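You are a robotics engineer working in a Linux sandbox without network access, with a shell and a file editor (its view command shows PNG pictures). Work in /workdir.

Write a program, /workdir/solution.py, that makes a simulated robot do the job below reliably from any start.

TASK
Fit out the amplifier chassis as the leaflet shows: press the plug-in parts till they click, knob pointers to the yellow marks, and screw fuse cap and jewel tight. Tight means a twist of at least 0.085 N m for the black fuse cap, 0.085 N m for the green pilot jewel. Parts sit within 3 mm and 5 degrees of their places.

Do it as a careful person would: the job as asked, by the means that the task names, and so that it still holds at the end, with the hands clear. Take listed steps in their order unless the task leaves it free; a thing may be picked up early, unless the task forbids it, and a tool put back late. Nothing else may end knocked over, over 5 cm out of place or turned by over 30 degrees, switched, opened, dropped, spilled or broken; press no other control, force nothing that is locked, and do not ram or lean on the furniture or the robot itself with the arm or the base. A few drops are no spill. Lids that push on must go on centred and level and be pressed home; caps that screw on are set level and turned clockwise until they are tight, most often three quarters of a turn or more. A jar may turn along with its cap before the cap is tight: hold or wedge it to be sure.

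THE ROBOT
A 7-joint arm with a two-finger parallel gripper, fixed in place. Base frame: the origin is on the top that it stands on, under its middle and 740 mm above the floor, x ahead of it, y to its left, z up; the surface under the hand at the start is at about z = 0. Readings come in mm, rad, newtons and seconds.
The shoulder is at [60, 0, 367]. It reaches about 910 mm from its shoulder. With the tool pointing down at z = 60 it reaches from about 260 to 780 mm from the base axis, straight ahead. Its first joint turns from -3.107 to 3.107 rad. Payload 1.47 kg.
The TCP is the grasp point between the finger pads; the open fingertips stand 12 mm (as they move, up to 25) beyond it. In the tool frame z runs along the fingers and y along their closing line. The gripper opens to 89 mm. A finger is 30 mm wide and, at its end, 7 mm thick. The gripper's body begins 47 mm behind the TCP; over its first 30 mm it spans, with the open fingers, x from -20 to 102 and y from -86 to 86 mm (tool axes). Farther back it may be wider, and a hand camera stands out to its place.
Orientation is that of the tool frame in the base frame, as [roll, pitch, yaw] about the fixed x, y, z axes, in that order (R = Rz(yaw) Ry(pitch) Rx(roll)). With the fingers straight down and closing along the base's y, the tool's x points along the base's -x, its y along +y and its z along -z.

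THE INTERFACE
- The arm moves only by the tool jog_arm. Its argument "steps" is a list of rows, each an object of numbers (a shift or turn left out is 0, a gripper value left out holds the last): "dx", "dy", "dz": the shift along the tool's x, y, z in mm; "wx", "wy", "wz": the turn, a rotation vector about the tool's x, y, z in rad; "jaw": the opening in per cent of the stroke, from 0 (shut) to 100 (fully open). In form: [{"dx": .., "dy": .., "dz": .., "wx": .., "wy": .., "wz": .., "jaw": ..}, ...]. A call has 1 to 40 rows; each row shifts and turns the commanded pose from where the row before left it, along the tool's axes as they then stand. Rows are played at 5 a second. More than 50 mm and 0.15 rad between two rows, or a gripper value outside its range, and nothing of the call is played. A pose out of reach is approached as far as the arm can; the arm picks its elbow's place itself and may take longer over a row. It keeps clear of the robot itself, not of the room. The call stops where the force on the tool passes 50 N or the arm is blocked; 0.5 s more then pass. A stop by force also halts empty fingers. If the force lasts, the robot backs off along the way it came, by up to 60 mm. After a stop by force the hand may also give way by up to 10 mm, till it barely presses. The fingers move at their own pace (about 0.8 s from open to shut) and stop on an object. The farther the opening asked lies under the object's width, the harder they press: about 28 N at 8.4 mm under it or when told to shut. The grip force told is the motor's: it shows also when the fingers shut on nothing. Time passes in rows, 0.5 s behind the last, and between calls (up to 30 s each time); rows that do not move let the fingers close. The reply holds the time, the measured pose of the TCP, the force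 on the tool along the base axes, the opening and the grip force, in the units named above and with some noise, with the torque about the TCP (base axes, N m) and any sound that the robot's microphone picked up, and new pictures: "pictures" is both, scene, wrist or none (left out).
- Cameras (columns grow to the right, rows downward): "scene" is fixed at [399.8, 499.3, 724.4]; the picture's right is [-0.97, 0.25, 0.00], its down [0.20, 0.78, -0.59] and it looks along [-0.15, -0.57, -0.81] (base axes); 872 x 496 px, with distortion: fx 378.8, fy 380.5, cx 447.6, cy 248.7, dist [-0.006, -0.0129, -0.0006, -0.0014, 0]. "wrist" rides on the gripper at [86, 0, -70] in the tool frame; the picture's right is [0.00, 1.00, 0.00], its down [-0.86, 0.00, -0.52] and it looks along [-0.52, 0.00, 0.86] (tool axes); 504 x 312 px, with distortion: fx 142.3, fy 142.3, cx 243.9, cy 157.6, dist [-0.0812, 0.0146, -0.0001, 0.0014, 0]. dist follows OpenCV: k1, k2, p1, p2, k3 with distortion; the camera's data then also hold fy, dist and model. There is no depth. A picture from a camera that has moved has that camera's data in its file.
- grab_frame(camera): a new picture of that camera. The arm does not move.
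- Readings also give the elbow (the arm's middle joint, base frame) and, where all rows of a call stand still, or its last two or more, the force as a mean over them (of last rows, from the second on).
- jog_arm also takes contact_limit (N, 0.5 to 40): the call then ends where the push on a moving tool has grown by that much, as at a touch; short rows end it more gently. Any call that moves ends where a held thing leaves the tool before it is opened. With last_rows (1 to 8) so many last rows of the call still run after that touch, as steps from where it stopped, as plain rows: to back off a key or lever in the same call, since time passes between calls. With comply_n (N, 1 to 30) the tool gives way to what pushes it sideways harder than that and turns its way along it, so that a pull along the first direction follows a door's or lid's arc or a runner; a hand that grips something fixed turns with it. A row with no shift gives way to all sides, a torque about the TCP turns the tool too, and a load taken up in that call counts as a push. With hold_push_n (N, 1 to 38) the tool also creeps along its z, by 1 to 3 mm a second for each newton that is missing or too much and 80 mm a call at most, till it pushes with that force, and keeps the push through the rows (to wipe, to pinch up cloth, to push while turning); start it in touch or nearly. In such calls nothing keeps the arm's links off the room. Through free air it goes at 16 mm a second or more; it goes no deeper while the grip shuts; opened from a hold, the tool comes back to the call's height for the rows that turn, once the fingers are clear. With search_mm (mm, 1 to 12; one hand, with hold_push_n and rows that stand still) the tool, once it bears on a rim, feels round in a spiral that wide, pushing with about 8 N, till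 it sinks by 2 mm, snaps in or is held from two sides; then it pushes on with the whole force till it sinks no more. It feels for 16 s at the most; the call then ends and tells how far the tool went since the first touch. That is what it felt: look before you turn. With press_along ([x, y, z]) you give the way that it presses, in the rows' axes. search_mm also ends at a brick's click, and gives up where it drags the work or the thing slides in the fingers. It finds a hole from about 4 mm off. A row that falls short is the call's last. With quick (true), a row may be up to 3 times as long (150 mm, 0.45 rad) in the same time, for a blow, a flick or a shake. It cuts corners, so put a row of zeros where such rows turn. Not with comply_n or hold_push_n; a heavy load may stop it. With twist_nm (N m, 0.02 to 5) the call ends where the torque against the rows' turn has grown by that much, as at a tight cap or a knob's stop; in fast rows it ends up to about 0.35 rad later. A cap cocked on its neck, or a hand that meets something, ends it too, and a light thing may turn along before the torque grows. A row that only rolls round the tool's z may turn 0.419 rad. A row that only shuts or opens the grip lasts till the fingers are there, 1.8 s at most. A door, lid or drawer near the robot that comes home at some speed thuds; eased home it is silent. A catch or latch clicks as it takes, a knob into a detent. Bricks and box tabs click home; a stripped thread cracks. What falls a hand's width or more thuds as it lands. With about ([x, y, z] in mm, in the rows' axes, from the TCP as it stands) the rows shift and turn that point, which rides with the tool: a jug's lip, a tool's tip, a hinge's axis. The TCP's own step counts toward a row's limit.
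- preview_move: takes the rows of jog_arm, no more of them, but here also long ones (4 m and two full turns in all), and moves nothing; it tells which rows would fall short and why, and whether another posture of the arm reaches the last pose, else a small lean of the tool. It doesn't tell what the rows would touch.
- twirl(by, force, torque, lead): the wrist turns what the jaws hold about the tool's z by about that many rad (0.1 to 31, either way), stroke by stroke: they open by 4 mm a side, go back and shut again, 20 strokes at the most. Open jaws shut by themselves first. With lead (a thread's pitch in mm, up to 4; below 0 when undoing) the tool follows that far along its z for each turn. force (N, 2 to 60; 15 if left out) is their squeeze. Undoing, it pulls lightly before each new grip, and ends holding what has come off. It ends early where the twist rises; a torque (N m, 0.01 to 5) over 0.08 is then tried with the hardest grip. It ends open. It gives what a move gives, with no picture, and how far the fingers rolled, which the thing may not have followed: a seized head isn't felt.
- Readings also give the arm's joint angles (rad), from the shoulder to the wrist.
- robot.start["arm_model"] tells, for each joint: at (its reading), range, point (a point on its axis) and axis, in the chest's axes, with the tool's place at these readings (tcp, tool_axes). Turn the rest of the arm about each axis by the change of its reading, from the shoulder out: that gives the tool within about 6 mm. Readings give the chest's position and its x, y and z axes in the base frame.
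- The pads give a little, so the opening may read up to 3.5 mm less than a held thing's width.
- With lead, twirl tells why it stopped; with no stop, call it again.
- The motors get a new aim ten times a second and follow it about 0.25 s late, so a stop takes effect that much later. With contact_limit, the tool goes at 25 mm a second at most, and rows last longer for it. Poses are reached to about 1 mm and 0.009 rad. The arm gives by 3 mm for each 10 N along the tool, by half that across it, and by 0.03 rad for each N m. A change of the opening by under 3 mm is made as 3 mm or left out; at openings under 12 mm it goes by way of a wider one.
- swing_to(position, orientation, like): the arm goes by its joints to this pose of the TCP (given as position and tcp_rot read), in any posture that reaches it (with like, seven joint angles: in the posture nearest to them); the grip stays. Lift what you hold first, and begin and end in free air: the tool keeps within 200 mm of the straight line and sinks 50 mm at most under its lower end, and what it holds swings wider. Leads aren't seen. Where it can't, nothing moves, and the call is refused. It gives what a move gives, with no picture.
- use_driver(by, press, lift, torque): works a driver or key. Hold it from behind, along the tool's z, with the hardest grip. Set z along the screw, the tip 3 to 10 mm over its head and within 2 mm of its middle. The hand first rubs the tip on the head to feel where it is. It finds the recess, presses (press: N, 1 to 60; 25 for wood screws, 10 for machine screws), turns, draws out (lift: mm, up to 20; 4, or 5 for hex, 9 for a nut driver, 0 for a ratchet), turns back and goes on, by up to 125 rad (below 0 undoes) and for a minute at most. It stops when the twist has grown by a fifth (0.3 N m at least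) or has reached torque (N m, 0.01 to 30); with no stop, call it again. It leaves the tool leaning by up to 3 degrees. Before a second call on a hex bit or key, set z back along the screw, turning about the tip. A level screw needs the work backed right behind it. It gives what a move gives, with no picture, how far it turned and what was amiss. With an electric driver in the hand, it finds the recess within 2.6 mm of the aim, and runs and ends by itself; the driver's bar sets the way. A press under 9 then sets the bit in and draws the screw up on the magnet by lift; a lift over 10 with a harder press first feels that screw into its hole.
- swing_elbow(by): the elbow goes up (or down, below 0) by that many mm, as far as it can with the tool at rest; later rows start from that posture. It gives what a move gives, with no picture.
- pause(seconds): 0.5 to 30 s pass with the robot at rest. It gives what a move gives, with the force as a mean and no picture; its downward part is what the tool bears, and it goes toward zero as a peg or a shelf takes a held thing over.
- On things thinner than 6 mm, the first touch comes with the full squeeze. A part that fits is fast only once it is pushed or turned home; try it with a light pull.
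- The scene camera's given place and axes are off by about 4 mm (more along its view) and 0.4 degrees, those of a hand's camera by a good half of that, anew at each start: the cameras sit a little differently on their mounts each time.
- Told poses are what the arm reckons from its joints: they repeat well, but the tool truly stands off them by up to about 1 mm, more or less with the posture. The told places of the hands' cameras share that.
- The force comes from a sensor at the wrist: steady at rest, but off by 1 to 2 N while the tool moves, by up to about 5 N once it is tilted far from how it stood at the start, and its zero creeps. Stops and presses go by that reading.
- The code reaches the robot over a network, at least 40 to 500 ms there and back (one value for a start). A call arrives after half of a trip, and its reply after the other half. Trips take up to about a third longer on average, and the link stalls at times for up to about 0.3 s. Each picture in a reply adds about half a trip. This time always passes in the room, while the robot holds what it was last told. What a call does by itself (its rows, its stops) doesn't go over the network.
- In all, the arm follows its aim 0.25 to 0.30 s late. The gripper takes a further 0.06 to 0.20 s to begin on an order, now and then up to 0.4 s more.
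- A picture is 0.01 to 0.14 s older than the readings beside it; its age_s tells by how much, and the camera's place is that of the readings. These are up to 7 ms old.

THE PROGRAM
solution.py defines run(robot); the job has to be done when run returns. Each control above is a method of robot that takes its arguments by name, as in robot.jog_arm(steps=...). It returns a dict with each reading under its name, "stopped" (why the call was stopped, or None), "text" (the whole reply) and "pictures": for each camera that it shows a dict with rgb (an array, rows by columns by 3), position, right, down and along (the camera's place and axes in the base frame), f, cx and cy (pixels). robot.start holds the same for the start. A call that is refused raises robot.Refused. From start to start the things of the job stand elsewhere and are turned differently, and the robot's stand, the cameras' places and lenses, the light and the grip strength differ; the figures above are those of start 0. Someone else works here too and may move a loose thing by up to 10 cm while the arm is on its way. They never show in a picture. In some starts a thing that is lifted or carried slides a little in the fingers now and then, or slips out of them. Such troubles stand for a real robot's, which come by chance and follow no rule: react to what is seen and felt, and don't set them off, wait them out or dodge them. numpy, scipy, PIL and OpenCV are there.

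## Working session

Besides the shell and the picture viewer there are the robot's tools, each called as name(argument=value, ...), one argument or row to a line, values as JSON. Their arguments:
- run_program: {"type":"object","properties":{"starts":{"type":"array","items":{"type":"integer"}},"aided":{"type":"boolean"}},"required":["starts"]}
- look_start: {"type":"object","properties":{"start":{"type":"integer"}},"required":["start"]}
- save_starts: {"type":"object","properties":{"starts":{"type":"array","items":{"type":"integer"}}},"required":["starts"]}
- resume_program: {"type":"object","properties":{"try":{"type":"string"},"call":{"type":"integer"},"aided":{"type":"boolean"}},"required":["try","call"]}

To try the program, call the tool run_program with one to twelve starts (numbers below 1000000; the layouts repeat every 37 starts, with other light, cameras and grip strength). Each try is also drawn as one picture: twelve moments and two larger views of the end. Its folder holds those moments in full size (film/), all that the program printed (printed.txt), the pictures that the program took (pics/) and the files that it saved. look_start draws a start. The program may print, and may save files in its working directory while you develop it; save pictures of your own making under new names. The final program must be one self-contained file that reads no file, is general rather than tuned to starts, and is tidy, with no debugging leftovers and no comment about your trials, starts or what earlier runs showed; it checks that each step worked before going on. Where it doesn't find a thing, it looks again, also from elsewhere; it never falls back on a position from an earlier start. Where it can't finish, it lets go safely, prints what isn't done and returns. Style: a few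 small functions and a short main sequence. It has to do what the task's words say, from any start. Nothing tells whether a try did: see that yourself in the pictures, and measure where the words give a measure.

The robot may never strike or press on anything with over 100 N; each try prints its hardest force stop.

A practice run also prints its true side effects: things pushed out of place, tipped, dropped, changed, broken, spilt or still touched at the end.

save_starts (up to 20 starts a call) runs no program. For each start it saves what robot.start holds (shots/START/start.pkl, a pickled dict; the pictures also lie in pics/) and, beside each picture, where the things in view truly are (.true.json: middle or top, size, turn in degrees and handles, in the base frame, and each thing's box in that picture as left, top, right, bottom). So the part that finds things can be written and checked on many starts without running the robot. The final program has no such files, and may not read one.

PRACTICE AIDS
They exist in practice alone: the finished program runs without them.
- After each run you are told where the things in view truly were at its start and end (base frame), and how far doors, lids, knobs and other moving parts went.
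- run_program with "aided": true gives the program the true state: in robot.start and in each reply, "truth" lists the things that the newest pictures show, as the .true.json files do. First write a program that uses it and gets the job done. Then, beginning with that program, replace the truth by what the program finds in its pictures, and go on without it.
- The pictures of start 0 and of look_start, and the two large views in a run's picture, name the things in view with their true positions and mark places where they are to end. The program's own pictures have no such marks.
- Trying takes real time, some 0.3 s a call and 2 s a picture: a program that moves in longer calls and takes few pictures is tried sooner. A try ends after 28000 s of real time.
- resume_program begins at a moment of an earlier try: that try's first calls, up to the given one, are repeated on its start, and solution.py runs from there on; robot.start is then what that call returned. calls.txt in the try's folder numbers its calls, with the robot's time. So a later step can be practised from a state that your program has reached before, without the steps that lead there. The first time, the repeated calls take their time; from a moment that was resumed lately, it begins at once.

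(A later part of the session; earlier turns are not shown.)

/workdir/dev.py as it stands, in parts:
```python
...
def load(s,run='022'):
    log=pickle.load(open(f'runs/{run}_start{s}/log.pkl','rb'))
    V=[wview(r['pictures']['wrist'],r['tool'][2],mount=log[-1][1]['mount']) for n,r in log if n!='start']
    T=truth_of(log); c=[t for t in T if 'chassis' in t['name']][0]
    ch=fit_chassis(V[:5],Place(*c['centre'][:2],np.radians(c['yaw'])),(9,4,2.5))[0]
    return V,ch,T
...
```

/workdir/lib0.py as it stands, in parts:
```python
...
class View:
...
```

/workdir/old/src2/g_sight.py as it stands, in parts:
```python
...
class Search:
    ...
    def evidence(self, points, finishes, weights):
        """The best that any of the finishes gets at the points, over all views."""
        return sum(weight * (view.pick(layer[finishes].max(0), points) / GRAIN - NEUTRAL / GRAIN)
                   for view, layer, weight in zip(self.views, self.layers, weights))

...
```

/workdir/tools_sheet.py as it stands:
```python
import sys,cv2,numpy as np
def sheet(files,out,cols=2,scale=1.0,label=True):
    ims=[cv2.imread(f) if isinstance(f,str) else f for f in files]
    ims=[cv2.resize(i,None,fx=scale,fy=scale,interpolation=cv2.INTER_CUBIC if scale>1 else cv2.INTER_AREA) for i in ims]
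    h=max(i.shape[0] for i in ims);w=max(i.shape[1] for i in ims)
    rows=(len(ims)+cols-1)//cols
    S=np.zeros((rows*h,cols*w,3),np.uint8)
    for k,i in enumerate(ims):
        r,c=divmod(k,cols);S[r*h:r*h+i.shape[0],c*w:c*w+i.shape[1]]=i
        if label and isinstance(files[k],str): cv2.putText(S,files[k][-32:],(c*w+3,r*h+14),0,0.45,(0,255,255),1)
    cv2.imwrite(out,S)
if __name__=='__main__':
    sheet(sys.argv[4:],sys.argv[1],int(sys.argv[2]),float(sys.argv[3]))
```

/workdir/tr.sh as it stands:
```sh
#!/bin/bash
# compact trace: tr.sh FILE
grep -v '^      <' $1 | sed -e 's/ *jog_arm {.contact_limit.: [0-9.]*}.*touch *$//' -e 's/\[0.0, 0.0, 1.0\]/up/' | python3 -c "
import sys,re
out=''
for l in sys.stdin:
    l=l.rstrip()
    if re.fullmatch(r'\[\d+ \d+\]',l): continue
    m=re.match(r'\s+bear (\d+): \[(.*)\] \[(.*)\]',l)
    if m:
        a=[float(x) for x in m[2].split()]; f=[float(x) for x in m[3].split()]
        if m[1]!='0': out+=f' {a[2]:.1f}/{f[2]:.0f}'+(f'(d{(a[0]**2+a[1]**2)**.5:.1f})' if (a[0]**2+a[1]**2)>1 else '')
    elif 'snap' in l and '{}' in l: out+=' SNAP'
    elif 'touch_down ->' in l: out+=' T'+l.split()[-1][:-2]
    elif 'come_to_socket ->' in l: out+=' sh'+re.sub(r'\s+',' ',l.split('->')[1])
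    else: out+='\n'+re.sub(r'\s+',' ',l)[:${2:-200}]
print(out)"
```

```bash
cd /workdir; ./tr.sh runs/029_start6/trace.txt 170 > /tmp/t.txt; wc /tmp/t.txt; grep -v examine /tmp/t.txt | sed -e "s/jog_arm {'hold_push_n': 11, 'search_mm': \(.\)}/search\1/" | head -120 | cut -c1-210
```

```text
  453 11006 64939 /tmp/t.txt

[0 0] fit [output valve (-68, 65)]
[50 13] survey [311.213, 176.202, 4.761] [0.9300000071525574, 0.8999999761581421, 0.46000000834465027]
[57 15] take <output valve [ 382.2 -129.6 52.5] up s0.62 v1.6> (lean -0 w31.4 o44 s0.0 h55 r0.9) [ 382.2 -129.6 85.6] tilt0
[67 15] insert [output valve (-68, 65)] sh [ 0.1 -0.4 0. ] T9.8
[73 15] search3 [374.3 247.1 136.8] F [-3.2 1.1 6.7] Tz 0.06 op 30.7 [0.7, 0.4, -4.7] -0.2/16(d1.1) SNAP -4.1/15(d1.9)
[79 15] fit [output valve (-3, 65)]
[85 17] take <output valve [382.8 -71.8 52.5] up s0.68 v1.1> (lean -0 w31.4 o44 s0.0 h55 r0.9) [382.8 -71.8 85.6] tilt0
[95 17] insert [output valve (-3, 65)] sh [-0.2 -0.1 0. ] T9.4
[101 18] search3 [376.2 181.7 136.5] F [1.4 2.3 7.9] Tz 0.09 op 30.7 [0.1, -1.0, -4.2] -0.1/14 SNAP -3.3/12
[107 18] fit [rectifier valve (64, 65)]
[115 20] take <rectifier valve [ 320.6 -271.6 18.6] [1.0, -0.0, 0.07] s0.55 v1.7> (lean 54 w32.0 o49 s-2.5 h27 r0.8) [ 311. -271.5 35.3] tilt32
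[124 20] put <rectifier valve [ 425.6 -318.8 49.5] up s1.00 v0.0> (lean 54 w32.0 o49 s-2.5 h27 r0.8) [ 410.6 -327.5 41. ] tilt54 T1.1
[137 22] take <rectifier valve [ 425.6 -316.1 49.5] up s0.68 v2.3> (lean -0 w37.3 o49 s0.0 h54 r1.1) [ 425.6 -316.1 78.1] tilt0
[146 22] insert [rectifier valve (64, 65)] sh [-0.2 -0.1 0. ] T8.2
[152 22] search3 [380.8 113.9 133.8] F [-1.7 3.6 7.6] Tz 0.03 op 37.2 [1.6, -1.7, -4.7] 0.0/15 SNAP -3.7/13(d1.5)
[158 22] fit [capacitor (22, -4)]
[164 24] take <capacitor [308.2 -56.8 49. ] up s0.73 v1.9> (lean -0 w30.0 o42 s0.0 h38 r0.9) [308.2 -56.8 80.7] tilt0
[174 24] insert [capacitor (22, -4)] sh [ 0. -0.5 0. ] T1.1 -0.1/6 -0.1/12
[185 25] press [capacitor (22, -4)] T0.6 0.5/6 0.4/12 0.4/17
[195 26] fit [capacitor (87, -4)]
[201 28] take <capacitor [ 240.2 -280.6 31. ] up s0.78 v2.1> (lean -0 w30.0 o42 s0.0 h38 r0.9) [ 240.2 -280.6 62.7] tilt0
[211 28] insert [capacitor (87, -4)] sh [ 0.1 -0.2 0. ] T0.0 0.0/9 -0.1/10 -0.1/12
[223 29] press [capacitor (87, -4)] T0.2 0.2/6 0.1/13
[232 30] fit [preamp valve (-155, -2)]
[238 32] take <preamp valve [318.7 433.2 40.5] up s0.45 v1.3> (lean -0 w21.0 o33 s0.0 h24 r0.7) [318.7 433.2 60. ] tilt0
[247 32] insert [preamp valve (-155, -2)] sh [ 0.3 -0.4 0. ] T8.8
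[253 32] search3 [303.5 326.3 102.8] F [-0.1 -0.1 -0.9] Tz 0.0 op 20.8 snap row 8: it sank and bears again, or is held from two sides 
[256 32] fit [preamp valve (-100, -2)]
[262 34] take <preamp valve [317.8 490.7 40.5] up s0.42 v1.9> (lean -0 w21.0 o33 s0.0 h24 r0.7) [317.8 490.7 60. ] tilt0
[272 34] insert [preamp valve (-100, -2)] sh [ 0. -0.4 0. ] T9.5
[278 35] search3 [304.5 273.5 105.6] F [-0.6 1. 0.3] Tz 0.0 op 20.8 row 8: it sank and bears again, or is held from two sides [-0.1, - -0.1/9 -0.8/13 SNAP -3.7/11(d1.0)
[285 35] fit [preamp valve (-45, -2)]
[291 40] take <preamp valve [448.5 466.3 10.5] [0.89, 0.45, 0.0] s0.41 v1.2> (lean -90 w21.0 o33 s7.5 h30 r0.7) [448.5 466.3 28. ] tilt0
[300 40] put <preamp valve [ 425.6 -318.8 10.5] [-0.0, -1.0, 0.0] s1.00 v0.0> (lean -90 w21.0 o33 s7.5 h30 r0.7) [ 425.6 -318.8 28. ] tilt0 T0.2
[314 41] take <preamp valve [ 427. -321. 10.5] [0.01, -1.0, 0.0] s0.41 v1.1> (lean 54 w21.0 o33 s0.0 h20 r1.1) [ 427.1 -326.2 30.7] tilt36
[324 41] put <preamp valve [ 425.6 -318.8 29.5] up s1.00 v0.0> (lean 54 w21.0 o33 s0.0 h20 r1.1) [ 415.5 -336.3 34.6] tilt54 T1.4
[337 43] take <preamp valve [ 426.4 -318. 29.5] up s0.55 v1.3> (lean -0 w21.0 o33 s0.0 h24 r0.7) [ 426.4 -318. 49. ] tilt0
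[346 43] insert [preamp valve (-45, -2)] sh [-0. 0. 0.] T7.5
[352 44] search3 [305.8 220.3 107.9] F [0.5 0.1 0.5] Tz -0.01 op 20.8 row 6: the force on the tool passed its limit at 50 N (the readi T8.5
[355 44] search5 [307.6 217.5 105.2] F [-0.1 -0.2 1. ] Tz -0.02 op 20.8 row 8: it sank and bears again, or is held from two sides [1.2 0.3/8(d1.2) SNAP -2.8/7(d2.1)
[361 44] fit [screening can (-155, -2)]
[367 46] take <screening can [382.5 433.5 50. ] up s0.78 v1.9> (lean -0 w28.8 o41 s0.0 h40 r1.4) [382.5 433.5 82.7] tilt0
[377 46] insert [screening can (-155, -2)] sh [-0. -0.6 0. ] T6.2
[383 46] search3 [298.8 331.6 117.8] F [ 6.5 -4.1 9. ] Tz -0.01 op 27.9 [-3.5, 0.9, 0.1]
[387 46] press [screening can (-155, -2)] T2.1 1.9/6 1.7/12 1.2/20 SNAP 0.3/25
[399 48] fit [screening can (-100, -2)]
[405 49] take <screening can [381.8 491.2 50. ] up s0.78 v2.3> (lean -0 w28.8 o41 s0.0 h40 r1.4) [381.8 491.2 82.7] tilt0
[415 50] insert [screening can (-100, -2)] sh [-0.3 -0.3 0. ] T7.3
[421 50] search3 [304.7 275.9 118. ] F [ 0. -0.5 0.4] Tz -0.01 op 28.5 row 8: it sank and bears again, or is held from two sides [-0.6 -0.2/6 -0.3/11
[427 50] press [screening can (-100, -2)] T2.2 1.9/8 1.7/13 1.4/21 1.3/26 SNAP 0.4/31
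[440 52] fit [screening can (-45, -2)]
[446 59] take <screening can [473.9 644.9 14.4] [0.44, -0.9, 0.0] s0.69 v1.6> (lean 180 w64.0 o78 send h0 r1.1) [467.1 641.6 34.6] tilt15
[455 59] put <screening can [ 425.6 -318.8 14.4] [0.87, 0.5, 0.0] s1.00 v0.0> (lean 180 w64.0 o78 send h0 r1.1) [ 426.6 -320.5 35.9] tilt0 T0.6
[469 60] take <screening can [ 424.9 -321.3 14.4] [0.87, 0.5, 0.0] s0.66 v2.4> (lean -54 w28.8 o41 s2.5 h27 r1.0) [ 433. -316.6 31.9] tilt36
[479 60] put <screening can [ 425.6 -318.8 32. ] up s1.00 v0.0> (lean -54 w28.8 o41 s2.5 h27 r1.0) [ 410.8 -327.3 42.7] tilt52 T-2.7
[543 69] survey [311.21, 176.307, 4.763] [0.949999988079071, 0.949999988079071, 0.4000000059604645]
[602 77] survey [310.987, 176.01, 4.763] [0.949999988079071, 0.949999988079071, 0.44999998807907104]
[655 86] survey [311.064, 176.214, 4.762] [0.949999988079071, 0.949999988079071, 0.3700000047683716]
[715 94] survey [311.213, 176.347, 4.762] [0.9399999976158142, 0.949999988079071, 0.3700000047683716]
[723 96] take <screening can [ 426.9 -315.6 32. ] up s0.08 v2.0> (lean -0 w28.8 o41 s0.0 h40 r1.4) [ 426.9 -315.6 64.7] tilt0
[732 96] insert [screening can (-45, -2)] sh [-0.4 -0.2 0. ] T3.0 -0.1/6
[742 97] press [screening can (-45, -2)] T2.0 2.1/5 1.8/12 1.7/18 1.3/25 SNAP 0.5/30
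[754 98] fit [link plug (152, -10)]
[761 100] take <link plug [257.4 -72.6 23.5] up s0.72 v1.8> (lean -0 w24.0 o36 s0.0 h13 r1.4) [257.4 -72.6 48.9] tilt0
[771 101] insert [link plug (152, -10)] sh [-0. 0.3 0. ] T6.7
[777 101] search3 [308.7 22.8 95.9] F [ 0.8 0.2 -0.8] Tz -0.03 op 23.6 row 8: it sank and bears again, or is held from two sides [0.3, -0.1/8 -0.2/14 -1.1/17 -2.2/23 SNAP -4.8/17(d1.1)
[786 101] fit [fuse (152, -70)]
[794 103] take <fuse [197.3 -71.7 21. ] up s0.29 v0.5> (lean -0 w6.4 o18 s0.0 h24 r1.8) [197.3 -71.7 53.2] tilt0
[803 104] insert [fuse (152, -70)] sh [-0. 0. 0.] T17.0
[809 104] search3 [246.9 22.1 100.4] F [ 0.4 -0.5 -1. ] Tz -0.01 op 5.9 row 8: it sank and bears again, or is held from two sides [-1.
[812 104] press [fuse (152, -70)] T0.5 0.3/8 0.2/17
[821 106] fit [fuse cap (152, -70)]
[826 107] take <fuse cap [ 270.3 -140.2 28.3] [0.54, 0.84, 0.0] s0.46 v2.2> (lean 75 w20.6 o33 s-2.5 h17 r2.0) [ 275.2 -132.6 49.9] tilt15
[836 108] put <fuse cap [ 426. -318.6 14. ] up s1.00 v0.0> (lean 75 w20.6 o33 s-2.5 h17 r2.0) [ 408.4 -328.7 26.9] tilt68
[837 108] REFUSED swing_to it found no way there; nothing moved
[839 108] REFUSED swing_to it found no way there; nothing moved
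[842 108] REFUSED swing_to it found no way there; nothing moved T0.8
[856 110] take <fuse cap [ 425.1 -317. 14. ] up s0.59 v0.4> (lean -0 w20.6 o33 s0.0 h12 r1.6) [ 425.1 -317. 37. ] tilt0
[865 110] insert [fuse cap (152, -70)]
[867 110] REFUSED swing_to it found no way there; nothing moved
[868 110] REFUSED swing_to it found no way there; nothing moved sh [-0. -0. 0.] T10.8
[876 111] search3 [247.1 19.1 102.2] F [ 1.3 -0.1 -0.4] Tz -0.02 op 20.8 row 8: it sank and bears again, or is held from two sides [-2
[879 111] screw [fuse cap (152, -70)] sh [0. 0. 0.]
[888 113] jog_arm {'hold_push_n': 5, 'twist_nm': 0.12000000000000001} [247.2 18.7 96.3] F [-4.9 -5.9 5.7] Tz 0.01 op 20.5
[894 113] jog_arm {'hold_push_n': 5, 'twist_nm': 0.12000000000000001} [247.5 17.8 94.9] F [-2.4 -6. 2.2] Tz 0.01 op 20.8
[899 113] jog_arm {'hold_push_n': 5, 'twist_nm': 0.12000000000000001} [247.4 17.9 95.8] F [-3.4 -5.5 0.3] Tz 0.01 op 20.5
[904 113] jog_arm {'hold_push_n': 5, 'twist_nm': 0.12000000000000001} [247.6 18.2 97.1] F [-4.5 -8.1 9.5] Tz 0.02 op 20.8
[909 113] jog_arm {'hold_push_n': 5, 'twist_nm': 0.12000000000000001} [247.4 18.4 96.2] F [-2.8 -6.5 4.7] Tz -0.02 op 20.5
[915 113] jog_arm {'hold_push_n': 5, 'twist_nm': 0.12000000000000001} [247.4 18.3 96.6] F [-2.8 -4.9 2.9] Tz 0.02 op 20.8
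[920 113] jog_arm {'hold_push_n': 5, 'twist_nm': 0.12000000000000001} [247.5 17.8 95.7] F [-3.5 -7.4 3.7] Tz 0.01 op 20.8
[925 113] jog_arm {'hold_push_n': 5, 'twist_nm': 0.12000000000000001} [247.8 17.2 97.5] F [-3.7 -4.2 3.2] Tz 0.03 op 20.8
[930 113] jog_arm {'hold_push_n': 5, 'twist_nm': 0.12000000000000001} [247.5 18.2 96.9] F [-4.4 -6.6 5.5] Tz 0.01 op 20.8
[936 113] jog_arm {'hold_push_n': 5, 'twist_nm': 0.12000000000000001} [249. 20.2 95.8] F [-0.3 0.2 -1.4] Tz -0.06 op 20.5 row 7: the torque grew by the amount asked
[940 113] jog_arm {'hold_push_n': 5, 'twist_nm': 0.12000000000000001} [248.4 21.5 96.8] F [-0.3 1.4 -1.9] Tz -0.07 op 20.8 row 3: the torque grew by the amount asked
[944 113] jog_arm {'hold_push_n': 5, 'twist_nm': 0.12000000000000001} [248.7 21.7 96.6] F [-0.1 1.7 -1.7] Tz -0.08 op 20.8 row 2: the torque grew by the amount asked
[948 113] jog_arm {'hold_push_n': 5, 'twist_nm': 0.12000000000000001} [248.2 21.2 97.5] F [ 0. 1.7 -1.8] Tz -0.12 op 20.5 row 2: the torque grew by the amount asked
[952 113] jog_arm {'hold_push_n': 5, 'twist_nm': 0.12000000000000001} [248.6 21.6 97. ] F [ 0.5 1. -1.8] Tz -0.06 op 20.8 row 2: the torque grew by the amount asked
[956 113] jog_arm {'hold_push_n': 5, 'twist_nm': 0.12000000000000001} [248.4 21. 96.3] F [ 0.2 1.5 -1.9] Tz -0.11 op 20.8 row 3: the torque grew by the amount asked
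[960 113] jog_arm {'hold_push_n': 5, 'twist_nm': 0.12000000000000001} [248.4 21.4 97.3] F [ 0.4 1.8 -1.8] Tz -0.09 op 20.8 row 2: the torque grew by the amount asked
[964 113] jog_arm {'hold_push_n': 5, 'twist_nm': 0.12000000000000001} [248.8 21.6 97. ] F [ 0.1 0.9 -1.8] Tz -0.09 op 20.8 row 3: the torque grew by the amount asked
[968 113] jog_arm {'hold_push_n': 5, 'twist_nm': 0.12000000000000001} [248.5 21.4 96.7] F [-0.3 0.8 -1.9] Tz -0.09 op 20.5 row 2: the torque grew by the amount asked
[972 113] jog_arm {'hold_push_n': 5, 'twist_nm': 0.12000000000000001} [248.5 21.7 97.4] F [ 0.2 0.6 -1.8] Tz -0.11 op 20.5 row 2: the torque grew by the amount asked
[976 113] jog_arm {'hold_push_n': 5, 'twist_nm': 0.12000000000000001} [248.6 21.4 96.8] F [-0.4 1.8 -1.8] Tz -0.1 op 20.8 row 2: the torque grew by the amount asked
[980 113] jog_arm {'hold_push_n': 5, 'twist_nm': 0.12000000000000001} [248.1 21.2 97.4] F [-0.1 2. -1.8] Tz -0.09 op 20.8 row 3: the torque grew by the amount asked
[984 113] jog_arm {'hold_push_n': 5, 'twist_nm': 0.12000000000000001} [248.5 21.4 97.1] F [ 0.1 1.4 -1.8] Tz -0.11 op 20.8 row 3: the torque grew by the amount asked
[988 113] jog_arm {'hold_push_n': 5, 'twist_nm': 0.12000000000000001} [248.7 21.9 96.8] F [-0.3 1.7 -1.7] Tz -0.09 op 20.5 row 2: the torque grew by the amount asked
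[992 113] jog_arm {'hold_push_n': 5, 'twist_nm': 0.12000000000000001} [248.4 21.3 97.3] F [ 0.7 1.3 -1.7] Tz -0.12 op 20.8 row 3: the torque grew by the amount asked
[996 113] jog_arm {'hold_push_n': 5, 'twist_nm': 0.12000000000000001} [248.2 21.4 97.4] F [-0.6 1.8 -1.6] Tz -0.13 op 20.5 row 2: the torque grew by the amount asked
[1000 113] jog_arm {'hold_push_n': 5, 'twist_nm': 0.12000000000000001} [248.9 21.7 96.9] F [-0.2 1.6 -1.7] Tz -0.12 op 20.8 row 3: the torque grew by the amount asked
[1004 113] jog_arm {'hold_push_n': 5, 'twist_nm': 0.12000000000000001} [248.9 21.6 97.6] F [ 0. 1. -1.7] Tz -0.11 op 20.8 row 3: the torque grew by the amount asked
[1008 113] jog_arm {'hold_push_n': 5, 'twist_nm': 0.12000000000000001} [248.3 21.3 97.3] F [-0.5 1.9 -1.8] Tz -0.07 op 20.5 row 2: the torque grew by the amount asked
[1012 113] jog_arm {'hold_push_n': 5, 'twist_nm': 0.12000000000000001} [248.7 21.6 96.7] F [ 0.4 1.4 -1.6] Tz -0.09 op 20.8 row 3: the torque grew by the amount asked
[1016 113] jog_arm {'hold_push_n': 5, 'twist_nm': 0.12000000000000001} [248.8 21.5 97.4] F [ 0.5 0.9 -1.7] Tz -0.11 op 20.8 row 3: the torque grew by the amount asked
[1020 113] jog_arm {'hold_push_n': 5, 'twist_nm': 0.12000000000000001} [248.2 21.5 97.2] F [ 0.1 1.1 -1.6] Tz -0.11 op 20.5 row 2: the torque grew by the amount asked
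[1024 113] jog_arm {'hold_push_n': 5, 'twist_nm': 0.12000000000000001} [248.9 21.7 97. ] F [ 0. 0.6 -1.7] Tz -0.13 op 20.5 row 2: the torque grew by the amount asked
[1028 113] jog_arm {'hold_push_n': 5, 'twist_nm': 0.12000000000000001} [248.6 21.8 97. ] F [-0.4 1.1 -1.1] Tz -0.06 op 20.5 row 2: the torque grew by the amount asked
[1032 113] jog_arm {'hold_push_n': 5, 'twist_nm': 0.12000000000000001} [247.9 21.2 96.6] F [-0.4 1.2 -1.6] Tz -0.1 op 20.5 row 2: the torque grew by the amount asked
[1036 113] jog_arm {'hold_push_n': 5, 'twist_nm': 0.12000000000000001} [248.6 21.7 97.5] F [ 0.3 0.9 -1.7] Tz -0.11 op 20.5 row 2: the torque grew by the amount asked
[1040 113] jog_arm {'hold_push_n': 5, 'twist_nm': 0.12000000000000001} [248.1 21. 97.1] F [-0.1 0.4 -1. ] Tz -0.03 op 20.8 row 3: the torque grew by the amount asked
```

```bash
cd /workdir; ls -la --time-style=full-iso solution.py runs/029_start6/ | head -20; ls -la --time-style=full-iso runs/029_start6/pics | sed -n '4p;$p'; ls runs/029_start6/pics | wc -l; ls -la --time-style=full-iso runs/028_start6/ | head -12; tail -3 runs/029_start6/calls.txt
```

```text
-rw-r--r-- 1 agent agent 108794 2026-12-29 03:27:14.623405003 +0000 solution.py

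runs/029_start6/:
total 85276
drwxr-xr-x  4 agent agent     4096 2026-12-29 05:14:27.067640104 +0000 .
drwxr-xr-x 87 agent agent     4096 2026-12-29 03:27:49.795406289 +0000 ..
-rw-r--r--  1 agent agent    59226 1970-01-01 00:00:00.000000000 +0000 calls.txt
drwxr-xr-x  2 agent agent     4096 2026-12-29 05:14:26.847640096 +0000 film
-rw-r--r--  1 agent agent  1556147 1970-01-01 00:00:00.000000000 +0000 film.png
drwxr-xr-x  2 agent agent    24576 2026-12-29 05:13:11.171720855 +0000 pics
-rw-r--r--  1 agent agent      929 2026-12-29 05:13:14.747637461 +0000 printed.txt
-rw-r--r--  1 agent agent   108794 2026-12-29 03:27:49.801920818 +0000 solution.py
-rw-r--r--  1 agent agent 85457535 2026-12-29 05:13:14.863637465 +0000 spy.pkl
-rw-r--r--  1 agent agent    84531 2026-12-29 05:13:14.747637461 +0000 trace.txt
-rw-r--r-- 1 agent agent    274 1970-01-01 00:00:00.000000000 +0000 000_scene.json
-rw-r--r-- 1 agent agent 222901 1970-01-01 00:00:00.000000000 +0000 950_wrist.png
656
total 35516
drwxr-xr-x  4 agent agent     4096 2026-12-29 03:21:30.111392412 +0000 .
drwxr-xr-x 87 agent agent     4096 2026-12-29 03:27:49.795406289 +0000 ..
-rw-r--r--  1 agent agent    18491 1970-01-01 00:00:00.000000000 +0000 calls.txt
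drwxr-xr-x  2 agent agent     4096 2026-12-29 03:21:30.043392409 +0000 film
-rw-r--r--  1 agent agent  1577703 1970-01-01 00:00:00.000000000 +0000 film.png
drwxr-xr-x  2 agent agent    12288 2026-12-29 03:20:53.708064239 +0000 pics
-rw-r--r--  1 agent agent      817 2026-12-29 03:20:53.795391085 +0000 printed.txt
-rw-r--r--  1 agent agent   108073 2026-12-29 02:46:48.872371781 +0000 solution.py
-rw-r--r--  1 agent agent 34594655 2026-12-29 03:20:53.823391086 +0000 spy.pkl
-rw-r--r--  1 agent agent    24707 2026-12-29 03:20:53.795391085 +0000 trace.txt
2690 4450.6 s swing_to
2691 4452.4 s swing_to
2692 4452.6 s grab_frame
```

```bash
cd /workdir; for d in runs/02[345]_*; do echo $d $(stat -c '%y' $d/solution.py | cut -c12-19) $(stat -c '%y' $d/log.pkl | cut -c12-19) $(stat -c '%z' $d/film.png | cut -c12-19) $(tail -1 $d/calls.txt); done | head -26; stat -c '%n %z' runs/029_start6/pics/*wrist.png | sed 's/.*pics.//' | sort -n | awk 'NR%12==1{print $1,substr($3,1,8)}' | tr '\n' ';'
```

```text
runs/023_start37 22:54:09 22:57:01 01:11:04 133 188.2 s grab_frame
runs/023_start38 22:54:44 22:57:39 01:11:04 111 206.8 s grab_frame
runs/023_start39 22:54:09 22:57:23 01:11:04 134 225.0 s grab_frame
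runs/023_start40 22:54:10 22:57:09 01:11:04 128 204.8 s grab_frame
runs/023_start41 22:54:27 22:57:14 01:11:04 116 189.0 s grab_frame
runs/023_start42 22:54:45 22:57:33 01:11:04 127 188.9 s grab_frame
runs/023_start43 22:54:45 22:57:56 01:11:04 127 218.6 s grab_frame
runs/023_start44 22:54:26 22:57:36 01:11:04 124 217.7 s grab_frame
runs/023_start45 22:54:45 22:58:04 01:11:42 122 229.1 s grab_frame
runs/023_start46 22:54:26 22:57:19 01:11:04 135 190.6 s grab_frame
runs/023_start47 22:54:10 22:57:13 01:11:04 138 200.1 s grab_frame
runs/023_start48 22:54:26 22:57:17 01:11:04 126 192.4 s grab_frame
runs/024_start49 22:59:29 23:04:23 01:11:42 130 254.2 s grab_frame
runs/024_start50 22:59:58 23:03:39 01:11:42 132 176.4 s grab_frame
runs/024_start51 22:59:27 23:04:07 01:11:42 145 234.0 s grab_frame
runs/024_start52 23:00:03 23:04:44 01:11:42 133 240.5 s grab_frame
runs/024_start53 22:59:29 23:03:38 01:11:42 136 200.7 s grab_frame
runs/024_start54 23:00:03 23:04:18 01:11:42 131 209.9 s grab_frame
runs/024_start55 22:59:29 23:04:11 01:11:42 131 238.1 s grab_frame
runs/024_start56 23:00:31 23:04:20 01:11:42 120 196.1 s grab_frame
runs/024_start57 23:00:33 23:04:25 01:11:42 128 194.2 s grab_frame
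runs/024_start58 23:00:33 23:04:17 01:11:42 130 182.7 s grab_frame
runs/024_start59 23:00:38 23:04:47 01:11:42 140 207.1 s grab_frame
runs/024_start60 23:00:03 23:04:20 01:11:42 136 210.7 s grab_frame
runs/025_start61 23:05:59 23:11:38 01:11:42 112 217.8 s grab_frame
runs/025_start62 23:05:27 23:08:56 01:11:42 122 170.1 s grab_frame
000_wrist.png 03:27:50;047_wrist.png 03:28:42;114_wrist.png 03:31:06;214_wrist.png 03:35:28;320_wrist.png 03:39:24;418_wrist.png 03:43:23;530_wrist.png 03:49:13;583_wrist.png 03:50:49;625_wrist.png 03:51:52;661_wrist.png 03:52:40;700_wrist.png 03:53:39;739_wrist.png 03:54:43;777_wrist.png 03:55:29;871_wrist.png 04:00:08;2302_wrist.png 05:03:36;2340_wrist.png 05:04:14;2376_wrist.png 05:04:59;2415_wrist.png 05:05:56;2448_wrist.png 05:06:38;2484_wrist.png 05:07:21;2519_wrist.png 05:08:06;2561_wrist.png 05:09:03;2597_wrist.png 05:09:44;2632_wrist.png 05:10:18;2668_wrist.png 05:10:59;2707_wrist.png 05:11:47;2741_wrist.png 05:12:30;2775_wrist.png 05:13:06;
```

```bash
cd /workdir; export OMP_NUM_THREADS=1 OPENBLAS_NUM_THREADS=1; cat dev.py | head -30; cat > t8.py <<'E'
from dev import *
L=pickle.load(open('runs/029_start6/spy.pkl','rb'))
def yaw(r): 
    R=Rotation.from_euler('xyz',r['tcp_rot']).as_matrix(); return round(np.arctan2(R[1,0],R[0,0]),3)
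for i in list(range(884,896))+list(range(927,950))+list(range(2200,2208)):
    n,a,r=L[i]
    if 'position' in r: print(i,n,len(a.get('steps',[])),'P' if 'twist_nm' in a else '',r['position'],yaw(r),r['contact_force'],r['ft_torque'],r['opening'],r['clock'])
print(L[940][2]['text']); print(L[940][1]); print(L[352][2]['text']); print(L[351][2]['text'])
E
python3 t8.py
```

```text
import pickle,sys,json,time,glob,os
for f in sorted(glob.glob('/workdir/src/[a-z]_*.py')): exec(compile(open(f).read(),f,'exec'))
from tools_sheet import sheet as tile
np.set_printoptions(precision=2,suppress=True,linewidth=170)
def truth_of(log):
    th={}
    for n,r in log:
        for t in r.get('truth',[]): th[(t['name'],tuple(t['centre']))]=t
    return list(th.values())
CAM_P=vec(86,0,-70); CAM_R=np.array([[0,1,0],[-.857,0,-.515],[-.515,0,.857]]).T
def wview(pic,opening=88.9,mount=np.zeros(6)):
    v=View(pic,mount); R=v.told_R@CAM_R.T; p=v.told_p-R@CAM_P
    v.hide(carried(hand_balls(opening),p,R)); v.clear[int(v.project(p+R@vec(31,0,-48))[1]):]=0
    for s in STAND: v.clear[v.outline(s.hull(),2)]=0
    return v
def crop(v,c,half=30,res=.25,label=None):
    c=np.asarray(c,float); F=frame(c-v.p,np.cross(UP,c-v.p)); g=np.arange(-half,half,res)
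    P=c+g[None,:,None]*-F[:,0]+g[:,None,None]*-F[:,1]
    uv=v.project(P).astype(np.float32)
    im=cv2.remap(v.rgb,uv,None,cv2.INTER_CUBIC).clip(0,255).astype(np.uint8)[...,::-1].copy()
    cv2.putText(im,label or f'{norm(c-v.p):.0f} el{np.degrees(np.arcsin(-F[2,2])):.0f}',(2,12),0,.45,(0,255,255)); return im
def ortho(v,c,half=50,res=.4):
    g=np.arange(-half,half,res); P=np.asarray(c,float)+g[None,:,None]*vec(1,0,0)-g[:,None,None]*vec(0,1,0)
    im=cv2.remap(v.rgb,v.project(P).astype(np.float32),None,cv2.INTER_CUBIC).clip(0,255).astype(np.uint8)[...,::-1].copy()
    n=len(g)//2; cv2.drawMarker(im,(n,n),(0,255,255),0,8); return im
def load(s,run='022'):
    log=pickle.load(open(f'runs/{run}_start{s}/log.pkl','rb'))
    V=[wview(r['pictures']['wrist'],r['tool'][2],mount=log[-1][1]['mount']) for n,r in log if n!='start']
    T=truth_of(log); c=[t for t in T if 'chassis' in t['name']][0]
    ch=fit_chassis(V[:5],Place(*c['centre'][:2],np.radians(c['yaw'])),(9,4,2.5))[0]
885 jog_arm 2  [249.4, 21.5, 139.4] -2.358 [0.4, 0.0, -1.7] [-0.01, 0.07, -0.01] 32.9 1864.5
886 jog_arm 11  [248.6, 20.8, 96.7] -2.356 [0.4, -0.1, -1.6] [0.0, 0.07, -0.01] 32.9 1867.5
887 jog_arm 1  [247.9, 21.2, 96.6] -2.356 [-1.3, 1.7, -0.5] [0.08, 0.14, 0.01] 20.5 1869.0
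888 jog_arm 15 P [247.2, 18.7, 96.3] 1.929 [-4.9, -5.9, 5.7] [0.0, 0.16, 0.01] 20.5 1872.8
889 jog_arm 3  [247.1, 18.6, 96.3] 1.929 [2.0, 1.2, -6.9] [0.05, 0.04, 0.01] 20.5 1875.0
890 jog_arm 3  [247.1, 18.6, 96.2] 1.927 [0.0, -2.8, -1.6] [0.04, -0.03, 0.0] 20.5 1876.4
891 jog_arm 1  [247.5, 19.4, 96.2] 1.927 [0.5, -0.1, -1.6] [-0.01, 0.09, -0.01] 31.9 1878.6
892 jog_arm 18  [249.1, 20.9, 95.6] -2.36 [0.5, -0.2, -1.6] [0.0, 0.08, -0.01] 32.5 1883.0
893 jog_arm 1  [248.2, 21.5, 95.5] -2.362 [-1.5, 2.4, -1.6] [-0.02, 0.07, -0.01] 20.8 1884.4
894 jog_arm 15 P [247.5, 17.8, 94.9] 1.925 [-2.4, -6.0, 2.2] [-0.16, 0.03, 0.01] 20.8 1888.2
895 jog_arm 3  [247.5, 17.8, 94.9] 1.925 [0.2, 0.1, -1.1] [0.0, 0.08, -0.02] 20.8 1889.6
927 jog_arm 1  [246.9, 17.4, 97.4] 1.931 [0.3, 0.0, -2.1] [-0.03, 0.05, -0.01] 32.9 1966.3
928 jog_arm 18  [248.9, 20.5, 97.3] -2.355 [0.4, 0.0, -2.0] [-0.02, 0.07, -0.02] 32.9 1970.7
929 jog_arm 1  [248.2, 21.3, 97.3] -2.355 [-1.8, 2.9, -0.9] [0.01, 0.12, -0.03] 20.8 1972.2
930 jog_arm 15 P [247.5, 18.2, 96.9] 1.927 [-4.4, -6.6, 5.5] [-0.08, 0.21, 0.01] 20.8 1976.0
931 jog_arm 3  [247.4, 18.1, 97.0] 1.924 [1.9, 3.2, -3.1] [-0.07, 0.09, -0.03] 20.5 1977.4
932 jog_arm 3  [247.4, 18.2, 97.0] 1.923 [1.6, -2.2, -2.0] [-0.02, 0.11, -0.04] 20.5 1978.8
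933 jog_arm 1  [247.9, 19.0, 98.0] 1.922 [0.5, 0.0, -2.0] [-0.02, 0.08, -0.01] 32.5 1980.2
934 jog_arm 18  [248.6, 21.3, 95.9] -2.349 [0.5, 0.0, -1.9] [-0.02, 0.08, -0.01] 32.5 1984.6
935 jog_arm 1  [248.3, 21.7, 95.9] -2.349 [-1.0, 2.0, -1.6] [0.02, 0.12, -0.02] 20.5 1986.0
936 jog_arm 15 P [249.0, 20.2, 95.8] -3.051 [-0.3, 0.2, -1.4] [-0.01, 0.09, -0.06] 20.5 1988.2
937 jog_arm 1  [249.0, 20.2, 95.8] -3.049 [0.5, -0.1, -1.8] [-0.01, 0.06, -0.02] 32.5 1989.4
938 jog_arm 7  [248.7, 21.0, 97.0] -2.356 [0.6, -0.1, -1.9] [0.0, 0.09, -0.01] 32.5 1991.6
939 jog_arm 1  [248.2, 21.5, 97.0] -2.356 [-1.2, 2.2, -1.5] [0.01, 0.12, 0.02] 20.8 1993.0
940 jog_arm 15 P [248.4, 21.5, 96.8] -2.443 [-0.3, 1.4, -1.9] [0.01, 0.12, -0.07] 20.8 1994.2
941 jog_arm 1  [248.4, 21.4, 96.8] -2.443 [0.5, -0.1, -1.9] [0.0, 0.09, -0.01] 32.9 1995.4
942 jog_arm 2  [248.5, 21.4, 96.7] -2.358 [0.6, -0.1, -1.9] [-0.01, 0.09, -0.03] 32.9 1996.6
943 jog_arm 1  [248.4, 21.6, 96.8] -2.358 [-0.5, 0.9, -1.5] [0.01, 0.1, 0.01] 20.5 1998.0
944 jog_arm 15 P [248.7, 21.7, 96.6] -2.412 [-0.1, 1.7, -1.7] [0.02, 0.11, -0.08] 20.8 1999.2
945 jog_arm 1  [248.7, 21.7, 96.6] -2.412 [0.6, -0.1, -1.7] [-0.02, 0.1, -0.01] 32.9 2000.6
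946 jog_arm 2  [248.6, 20.3, 97.7] -2.358 [0.5, 0.1, -1.8] [-0.03, 0.09, -0.02] 32.9 2001.8
947 jog_arm 1  [248.0, 21.2, 97.6] -2.356 [-1.3, 2.1, -1.0] [0.03, 0.1, -0.02] 20.5 2003.4
948 jog_arm 15 P [248.2, 21.2, 97.5] -2.403 [0.0, 1.7, -1.8] [-0.06, 0.07, -0.12] 20.5 2004.5
949 jog_arm 1  [248.2, 21.2, 97.4] -2.403 [0.4, 0.2, -1.9] [-0.05, 0.06, -0.02] 32.9 2005.9
2200 jog_arm 15 P [249.0, 21.4, 97.0] -2.386 [1.0, 2.3, -2.0] [-0.2, 0.18, -0.1] 20.8 3613.5
2201 jog_arm 1  [249.1, 21.3, 97.0] -2.386 [1.3, 1.3, -1.9] [-0.24, 0.19, -0.01] 32.9 3614.7
2202 jog_arm 2  [249.1, 21.3, 96.9] -2.353 [1.3, 1.4, -1.9] [-0.25, 0.2, -0.01] 32.9 3615.9
2203 jog_arm 1  [249.0, 21.4, 96.9] -2.353 [0.4, 1.9, -1.9] [-0.25, 0.17, 0.02] 20.5 3617.5
2204 jog_arm 15 P [248.8, 21.7, 96.6] -2.414 [0.7, 2.7, -1.9] [-0.22, 0.19, -0.07] 20.8 3618.6
2205 jog_arm 1  [248.8, 21.7, 96.6] -2.403 [1.2, 1.2, -2.0] [-0.22, 0.19, -0.02] 32.9 3619.8
2206 jog_arm 1  [248.8, 21.7, 96.6] -2.403 [1.1, 1.2, -2.0] [-0.22, 0.17, -0.01] 32.9 3620.8
2207 jog_arm 9  [248.9, 21.3, 139.5] -2.403 [1.4, 1.2, -2.1] [-0.22, 0.22, -0.01] 32.9 3623.4
clock: 1994.2
position: [248.4, 21.5, 96.8]
tcp_rot: [-3.142, 0.0, -2.443]
contact_force: [-0.3, 1.4, -1.9]
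ft_torque: [0.01, 0.12, -0.07]
opening: 20.8
grasp_force: 27.7
joint angles: [2.039, -0.595, -1.62, 2.901, 1.868, -0.625, 0.922]
elbow: [182.0, -124.9, 608.0]
joints allow a turn about the tool's z of: [3.491, -4.014]
chest position: [-0.2, 0.2, 367.1]
chest axes: [[1.0, 0.0, 0.0], [0.0, 1.0, 0.0], [0.0, 0.0, 1.0]]
stops so far: 1, the hardest at 50 N
stopped in row 3: the torque grew by the amount asked; the commanded pose is now the measured one
{'steps': [{'dx': 0.0, 'dy': 0.0, 'dz': 0.0, 'wx': 1.6328623988631376e-17, 'wy': -0.0, 'wz': 0.13333333333333333}, {'dx': 0.0, 'dy': 0.0, 'dz': 0.0, 'wx': 1.6328623988631376e-17, 'wy': -0.0, 'wz': 0.13333333333333333}, {'dx': 0.0, 'dy': 0.0, 'dz': 0.0, 'wx': 1.6328623988631376e-17, 'wy': -0.0, 'wz': 0.13333333333333333}, {'dx': 0.0, 'dy': 0.0, 'dz': 0.0, 'wx': 1.6328623988631376e-17, 'wy': -0.0, 'wz': 0.13333333333333333}, {'dx': 0.0, 'dy': 0.0, 'dz': 0.0, 'wx': 1.6328623988631376e-17, 'wy': -0.0, 'wz': 0.13333333333333333}, {'dx': 0.0, 'dy': 0.0, 'dz': 0.0, 'wx': 1.6328623988631376e-17, 'wy': -0.0, 'wz': 0.13333333333333333}, {'dx': 0.0, 'dy': 0.0, 'dz': 0.0, 'wx': 1.6328623988631376e-17, 'wy': -0.0, 'wz': 0.13333333333333333}, {'dx': 0.0, 'dy': 0.0, 'dz': 0.0, 'wx': 1.6328623988631376e-17, 'wy': -0.0, 'wz': 0.13333333333333333}, {'dx': 0.0, 'dy': 0.0, 'dz': 0.0, 'wx': 1.6328623988631376e-17, 'wy': -0.0, 'wz': 0.13333333333333333}, {'dx': 0.0, 'dy': 0.0, 'dz': 0.0, 'wx': 1.6328623988631376e-17, 'wy': -0.0, 'wz': 0.13333333333333333}, {'dx': 0.0, 'dy': 0.0, 'dz': 0.0, 'wx': 1.6328623988631376e-17, 'wy': -0.0, 'wz': 0.13333333333333333}, {'dx': 0.0, 'dy': 0.0, 'dz': 0.0, 'wx': 1.6328623988631376e-17, 'wy': -0.0, 'wz': 0.13333333333333333}, {'dx': 0.0, 'dy': 0.0, 'dz': 0.0, 'wx': 1.6328623988631376e-17, 'wy': -0.0, 'wz': 0.13333333333333333},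 {'dx': 0.0, 'dy': 0.0, 'dz': 0.0, 'wx': 1.6328623988631376e-17, 'wy': -0.0, 'wz': 0.13333333333333333}, {'dx': 0.0, 'dy': 0.0, 'dz': 0.0, 'wx': 1.6328623988631376e-17, 'wy': -0.0, 'wz': 0.13333333333333333}], 'hold_push_n': 5, 'press_along': [0.0019999986666669333, -0.00040734558424889984, 0.9999979170352847], 'about': [-0.14842601282979073, -0.7783958881413954, -2.022434220021881e-05], 'twist_nm': 0.12000000000000001}
clock: 770.8
position: [305.8, 220.3, 107.9]
tcp_rot: [3.14, -0.007, -0.524]
contact_force: [0.5, 0.1, 0.5]
mean force: [-1.93, -1.96, 7.73]
ft_torque: [-0.04, 0.09, -0.01]
opening: 20.8
grasp_force: 27.8
joint angles: [0.668, 0.07, 0.061, 2.751, -0.037, 0.319, 1.285]
elbow: [114.9, 47.9, 656.2]
joints allow a turn about the tool's z of: [1.745, -4.363]
the tool went since the first touch: [-1.3, -1.7, -0.8]
chest position: [-0.2, 0.2, 367.1]
chest axes: [[1.0, 0.0, 0.0], [0.0, 1.0, 0.0], [0.0, 0.0, 1.0]]
stops so far: 1, the hardest at 50 N
stopped in row 6: the force on the tool passed its limit at 50 N (the readings are from after the stop); the commanded pose is now the measured one
clock: 768.9
position: [307.0, 222.2, 108.9]
tcp_rot: [-3.14, -0.005, -0.522]
contact_force: [0.4, -0.1, -0.6]
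ft_torque: [-0.02, 0.07, 0.0]
opening: 20.8
grasp_force: 27.8
joint angles: [0.668, 0.072, 0.061, 2.747, -0.03, 0.321, 1.279]
elbow: [114.9, 47.9, 656.2]
joints allow a turn about the tool's z of: [1.745, -4.363]
chest position: [-0.2, 0.2, 367.1]
chest axes: [[1.0, 0.0, 0.0], [0.0, 1.0, 0.0], [0.0, 0.0, 1.0]]
stopped in row 26: the force on the tool changed by as much as was asked; the commanded pose now lies on the row's line, as far along as the tool got
```

```bash
cd /workdir; export OMP_NUM_THREADS=1 OPENBLAS_NUM_THREADS=1; cat > t9.py <<'E'
from dev import *
L=pickle.load(open('runs/029_start6/spy.pkl','rb'))
ids=[i for i in range(480,724) if L[i][0]=='grab_frame' and L[i][2].get('why')=='look']
ims=[]
for i in [ids[0],ids[1],ids[-1]]:
    r=L[i][2]; pic=dict(r['pictures']['wrist']); pic['rgb']=cv2.imdecode(pic['rgb'],1); v=View(pic,r['mount'])
    ims+=[v.rgb[...,::-1],cv2.cvtColor(v.evidence[CAN],cv2.COLOR_GRAY2BGR)]
cv2.imwrite('v/a.png',np.vstack([np.hstack(ims[i:i+2]) for i in(0,2,4)]))
# torque sign
A=[]
for n,a,r in L[380:830]:
    if r.get('opening',9)<1 and r['contact_force'][2]>10: A.append(r['contact_force'][:2]+r['ft_torque'][:2])
print(np.array(A))
E
python3 t9.py; sed -n 1,80p net.py | cut -c1-220
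```

```text
[[ 0.3  -0.5   0.    0.  ]
 [-0.1  -0.2   0.01  0.03]
 [ 0.1  -0.1   0.02  0.01]
 [ 0.3   0.1   0.    0.01]
 [ 0.1   0.1   0.01  0.  ]
 [ 0.4   0.2  -0.01 -0.01]
 [-0.5   2.1   0.03 -0.01]
 [ 1.3  -0.5   0.01  0.08]
 [ 1.   -1.   -0.04  0.07]
 [ 0.9  -0.4   0.02  0.07]
 [ 2.8  -1.5  -0.06  0.03]
 [ 0.2  -1.5   0.02  0.11]]
import numpy as np,cv2,sys,time,pickle,glob
cv2.setNumThreads(1)
f4=np.float32
NK=11; NC=5+NK
TONES=f4([[-0.6, 0.8, 0], [-0.2, -1.4, 1], [0.8, 0.6, 0]])
def features(rgb):
    t=np.log((rgb+f4(8))/128)@(TONES*f4([2,6,1.5])); return t+f4([1.2,0,0])
def patches(t):
    t=np.pad(t,((1,1),(1,1),(0,0)),'edge'); H,W=t.shape[0]//2-1,t.shape[1]//2-1
    return np.ascontiguousarray(np.lib.stride_tricks.sliding_window_view(t,(4,4),(0,1))[::2,::2].reshape(H,W,48).transpose(2,0,1))
def dw(x,k):
    y=np.empty_like(x)
    for c in range(len(x)): cv2.filter2D(x[c],-1,k[c],dst=y[c],borderType=cv2.BORDER_CONSTANT)
    return y
def dw_grad(x,g):
    C,H,W=x.shape; xf=x.reshape(C,-1); gf=g.reshape(C,-1); out=np.empty((C,9),f4); n=H*W; m=W+1
    gm=gf[:,None,m:n-m]
    for i,(a,b) in enumerate([(a,b) for a in(-1,0,1) for b in(-1,0,1)]):
        o=a*W+b; out[:,i]=np.matmul(gm,xf[:,m+o:n-m+o,None])[:,0,0]
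    return out.reshape(C,3,3)
def rs(x,size,interp):
    y=np.empty((len(x),size[1],size[0]),f4)
    for c in range(len(x)): cv2.resize(x[c],size,dst=y[c],interpolation=interp)
    return y
UPK=f4([.25,.75,.75,.25])
def up_T(g):
    return np.stack([cv2.sepFilter2D(c,-1,UPK,UPK,anchor=(1,1),borderType=cv2.BORDER_REPLICATE)[::2,::2] for c in g])
def pw(W,x): return (W@x.reshape(len(x),-1)).reshape(len(W),*x.shape[1:])
def init(C,plan,rng):
    P={'s':rng.normal(size=(C,48))*.1,'sb':np.zeros(C),'h':rng.normal(size=(NC+1,C))*.05,'hb':np.zeros(NC+1)}
    P['hb'][0]=2
    for i,op in enumerate(plan):
        if op=='b':
            k=rng.normal(size=(C,3,3))*.25; k[:,1,1]+=.5
            P[f'k{i}']=k; P[f'w{i}']=rng.normal(size=(C,C))*.6/np.sqrt(C); P[f'b{i}']=np.zeros(C)
    return {k:v.astype(f4) for k,v in P.items()}
# block: x += dw(relu(W x + b))
def forward(P,plan,rgb,keep=None):
    p=patches(features(rgb)); x=pw(P['s'],p)+P['sb'][:,None,None]; stack=[]
    if keep is not None: keep.append(p)
    for i,op in enumerate(plan):
        if op=='b':
            a=pw(P[f'w{i}'],x); a+=P[f'b{i}'][:,None,None]; np.maximum(a,0,out=a)
            if keep is not None: keep.append((x,a))
            y=dw(a,P[f'k{i}']); y+=x; x=y
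        elif op=='d': stack.append(x); x=rs(x,(x.shape[2]//2,x.shape[1]//2),cv2.INTER_AREA)
        else: s=stack.pop(); x=rs(x,s.shape[:0:-1],cv2.INTER_LINEAR); x+=s; x*=f4(.5)
    if keep is not None: keep.append(x)
    return pw(P['h'],x)+P['hb'][:,None,None]
def fl(x): return x.reshape(len(x),-1)
def backward(P,plan,keep,g):
    G={}; x=keep.pop(); G['h']=fl(g)@fl(x).T; G['hb']=fl(g).sum(1); g=pw(P['h'].T,g); stack=[]
    for i in range(len(plan)-1,-1,-1):
        op=plan[i]
        if op=='b':
            x,a=keep.pop(); G[f'k{i}']=dw_grad(a,g); ga=dw(g,np.ascontiguousarray(P[f'k{i}'][:,::-1,::-1])); ga*=a>0
            G[f'w{i}']=fl(ga)@fl(x).T; G[f'b{i}']=fl(ga)@np.ones(ga[0].size,f4); y=pw(P[f'w{i}'].T,ga); y+=g; g=y
        elif op=='u': g*=f4(.5); stack.append(g); g=up_T(g)
        else: s=stack.pop(); g=rs(g*f4(.25),s.shape[:0:-1],cv2.INTER_NEAREST); g+=s
    G['s']=fl(g)@fl(keep.pop()).T; G['sb']=fl(g).sum(1); return G
CLS=np.full(256,NC); CLS[:5]=np.arange(5); CLS[5:5+3*NK]=5+np.arange(3*NK)//3
UPN=np.zeros(256,f4); UPN[5:5+3*NK]=np.tile([-1,1,0],NK)
WT=np.r_[f4([1,.7,.7,.5,.7]),f4([2,2,1.5,2.5,2,2,6,3,5,3,2]),0].astype(f4)
UW=np.zeros(NC+1,f4)
class Data:
    def __init__(s,files):
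        s.X=[np.load(f,mmap_mode='r') for f in files]; s.spots=[[] for _ in range(NK+1)]; rng=np.random.default_rng(0)
        for a,X in enumerate(s.X):
            for b in range(len(X)):
                L=CLS[X[b,::2,::2,3]]
                for k in range(NK+1):
                    idx=np.flatnonzero(L==5+k) if k<NK else np.flatnonzero(L<NC)
                    n=int(np.sqrt(len(idx))/3+.5) if k<NK else 12
                    if len(idx): s.spots[k]+=[(a,b,2*(i%252),2*(i//252)) for i in rng.choice(idx,n)]
        s.spots=[np.array(x,np.int16) for x in s.spots]; s.p=f4([1.2,1,1,2.5,2.5,.5,.7,1.5,.7,.5,1.2,2.5]); s.p/=s.p.sum()
    def batch(s,rng,n=4,size=80):
        I=np.empty((n*size,n*size,3),f4); L=np.empty((n*size,n*size),np.uint8)
        for j,k in enumerate(rng.choice(NK+1,n*n,p=s.p)):
            a,b,x,y=s.spots[k][rng.integers(len(s.spots[k]))].tolist(); X=s.X[a][b]
            t=rng.uniform(0,6.283); z=np.exp(rng.normal()*.13); A=z*np.array([[np.cos(t),-np.sin(t)],[np.sin(t),np.cos(t)]])*[rng.choice([-1,1]),1]
```

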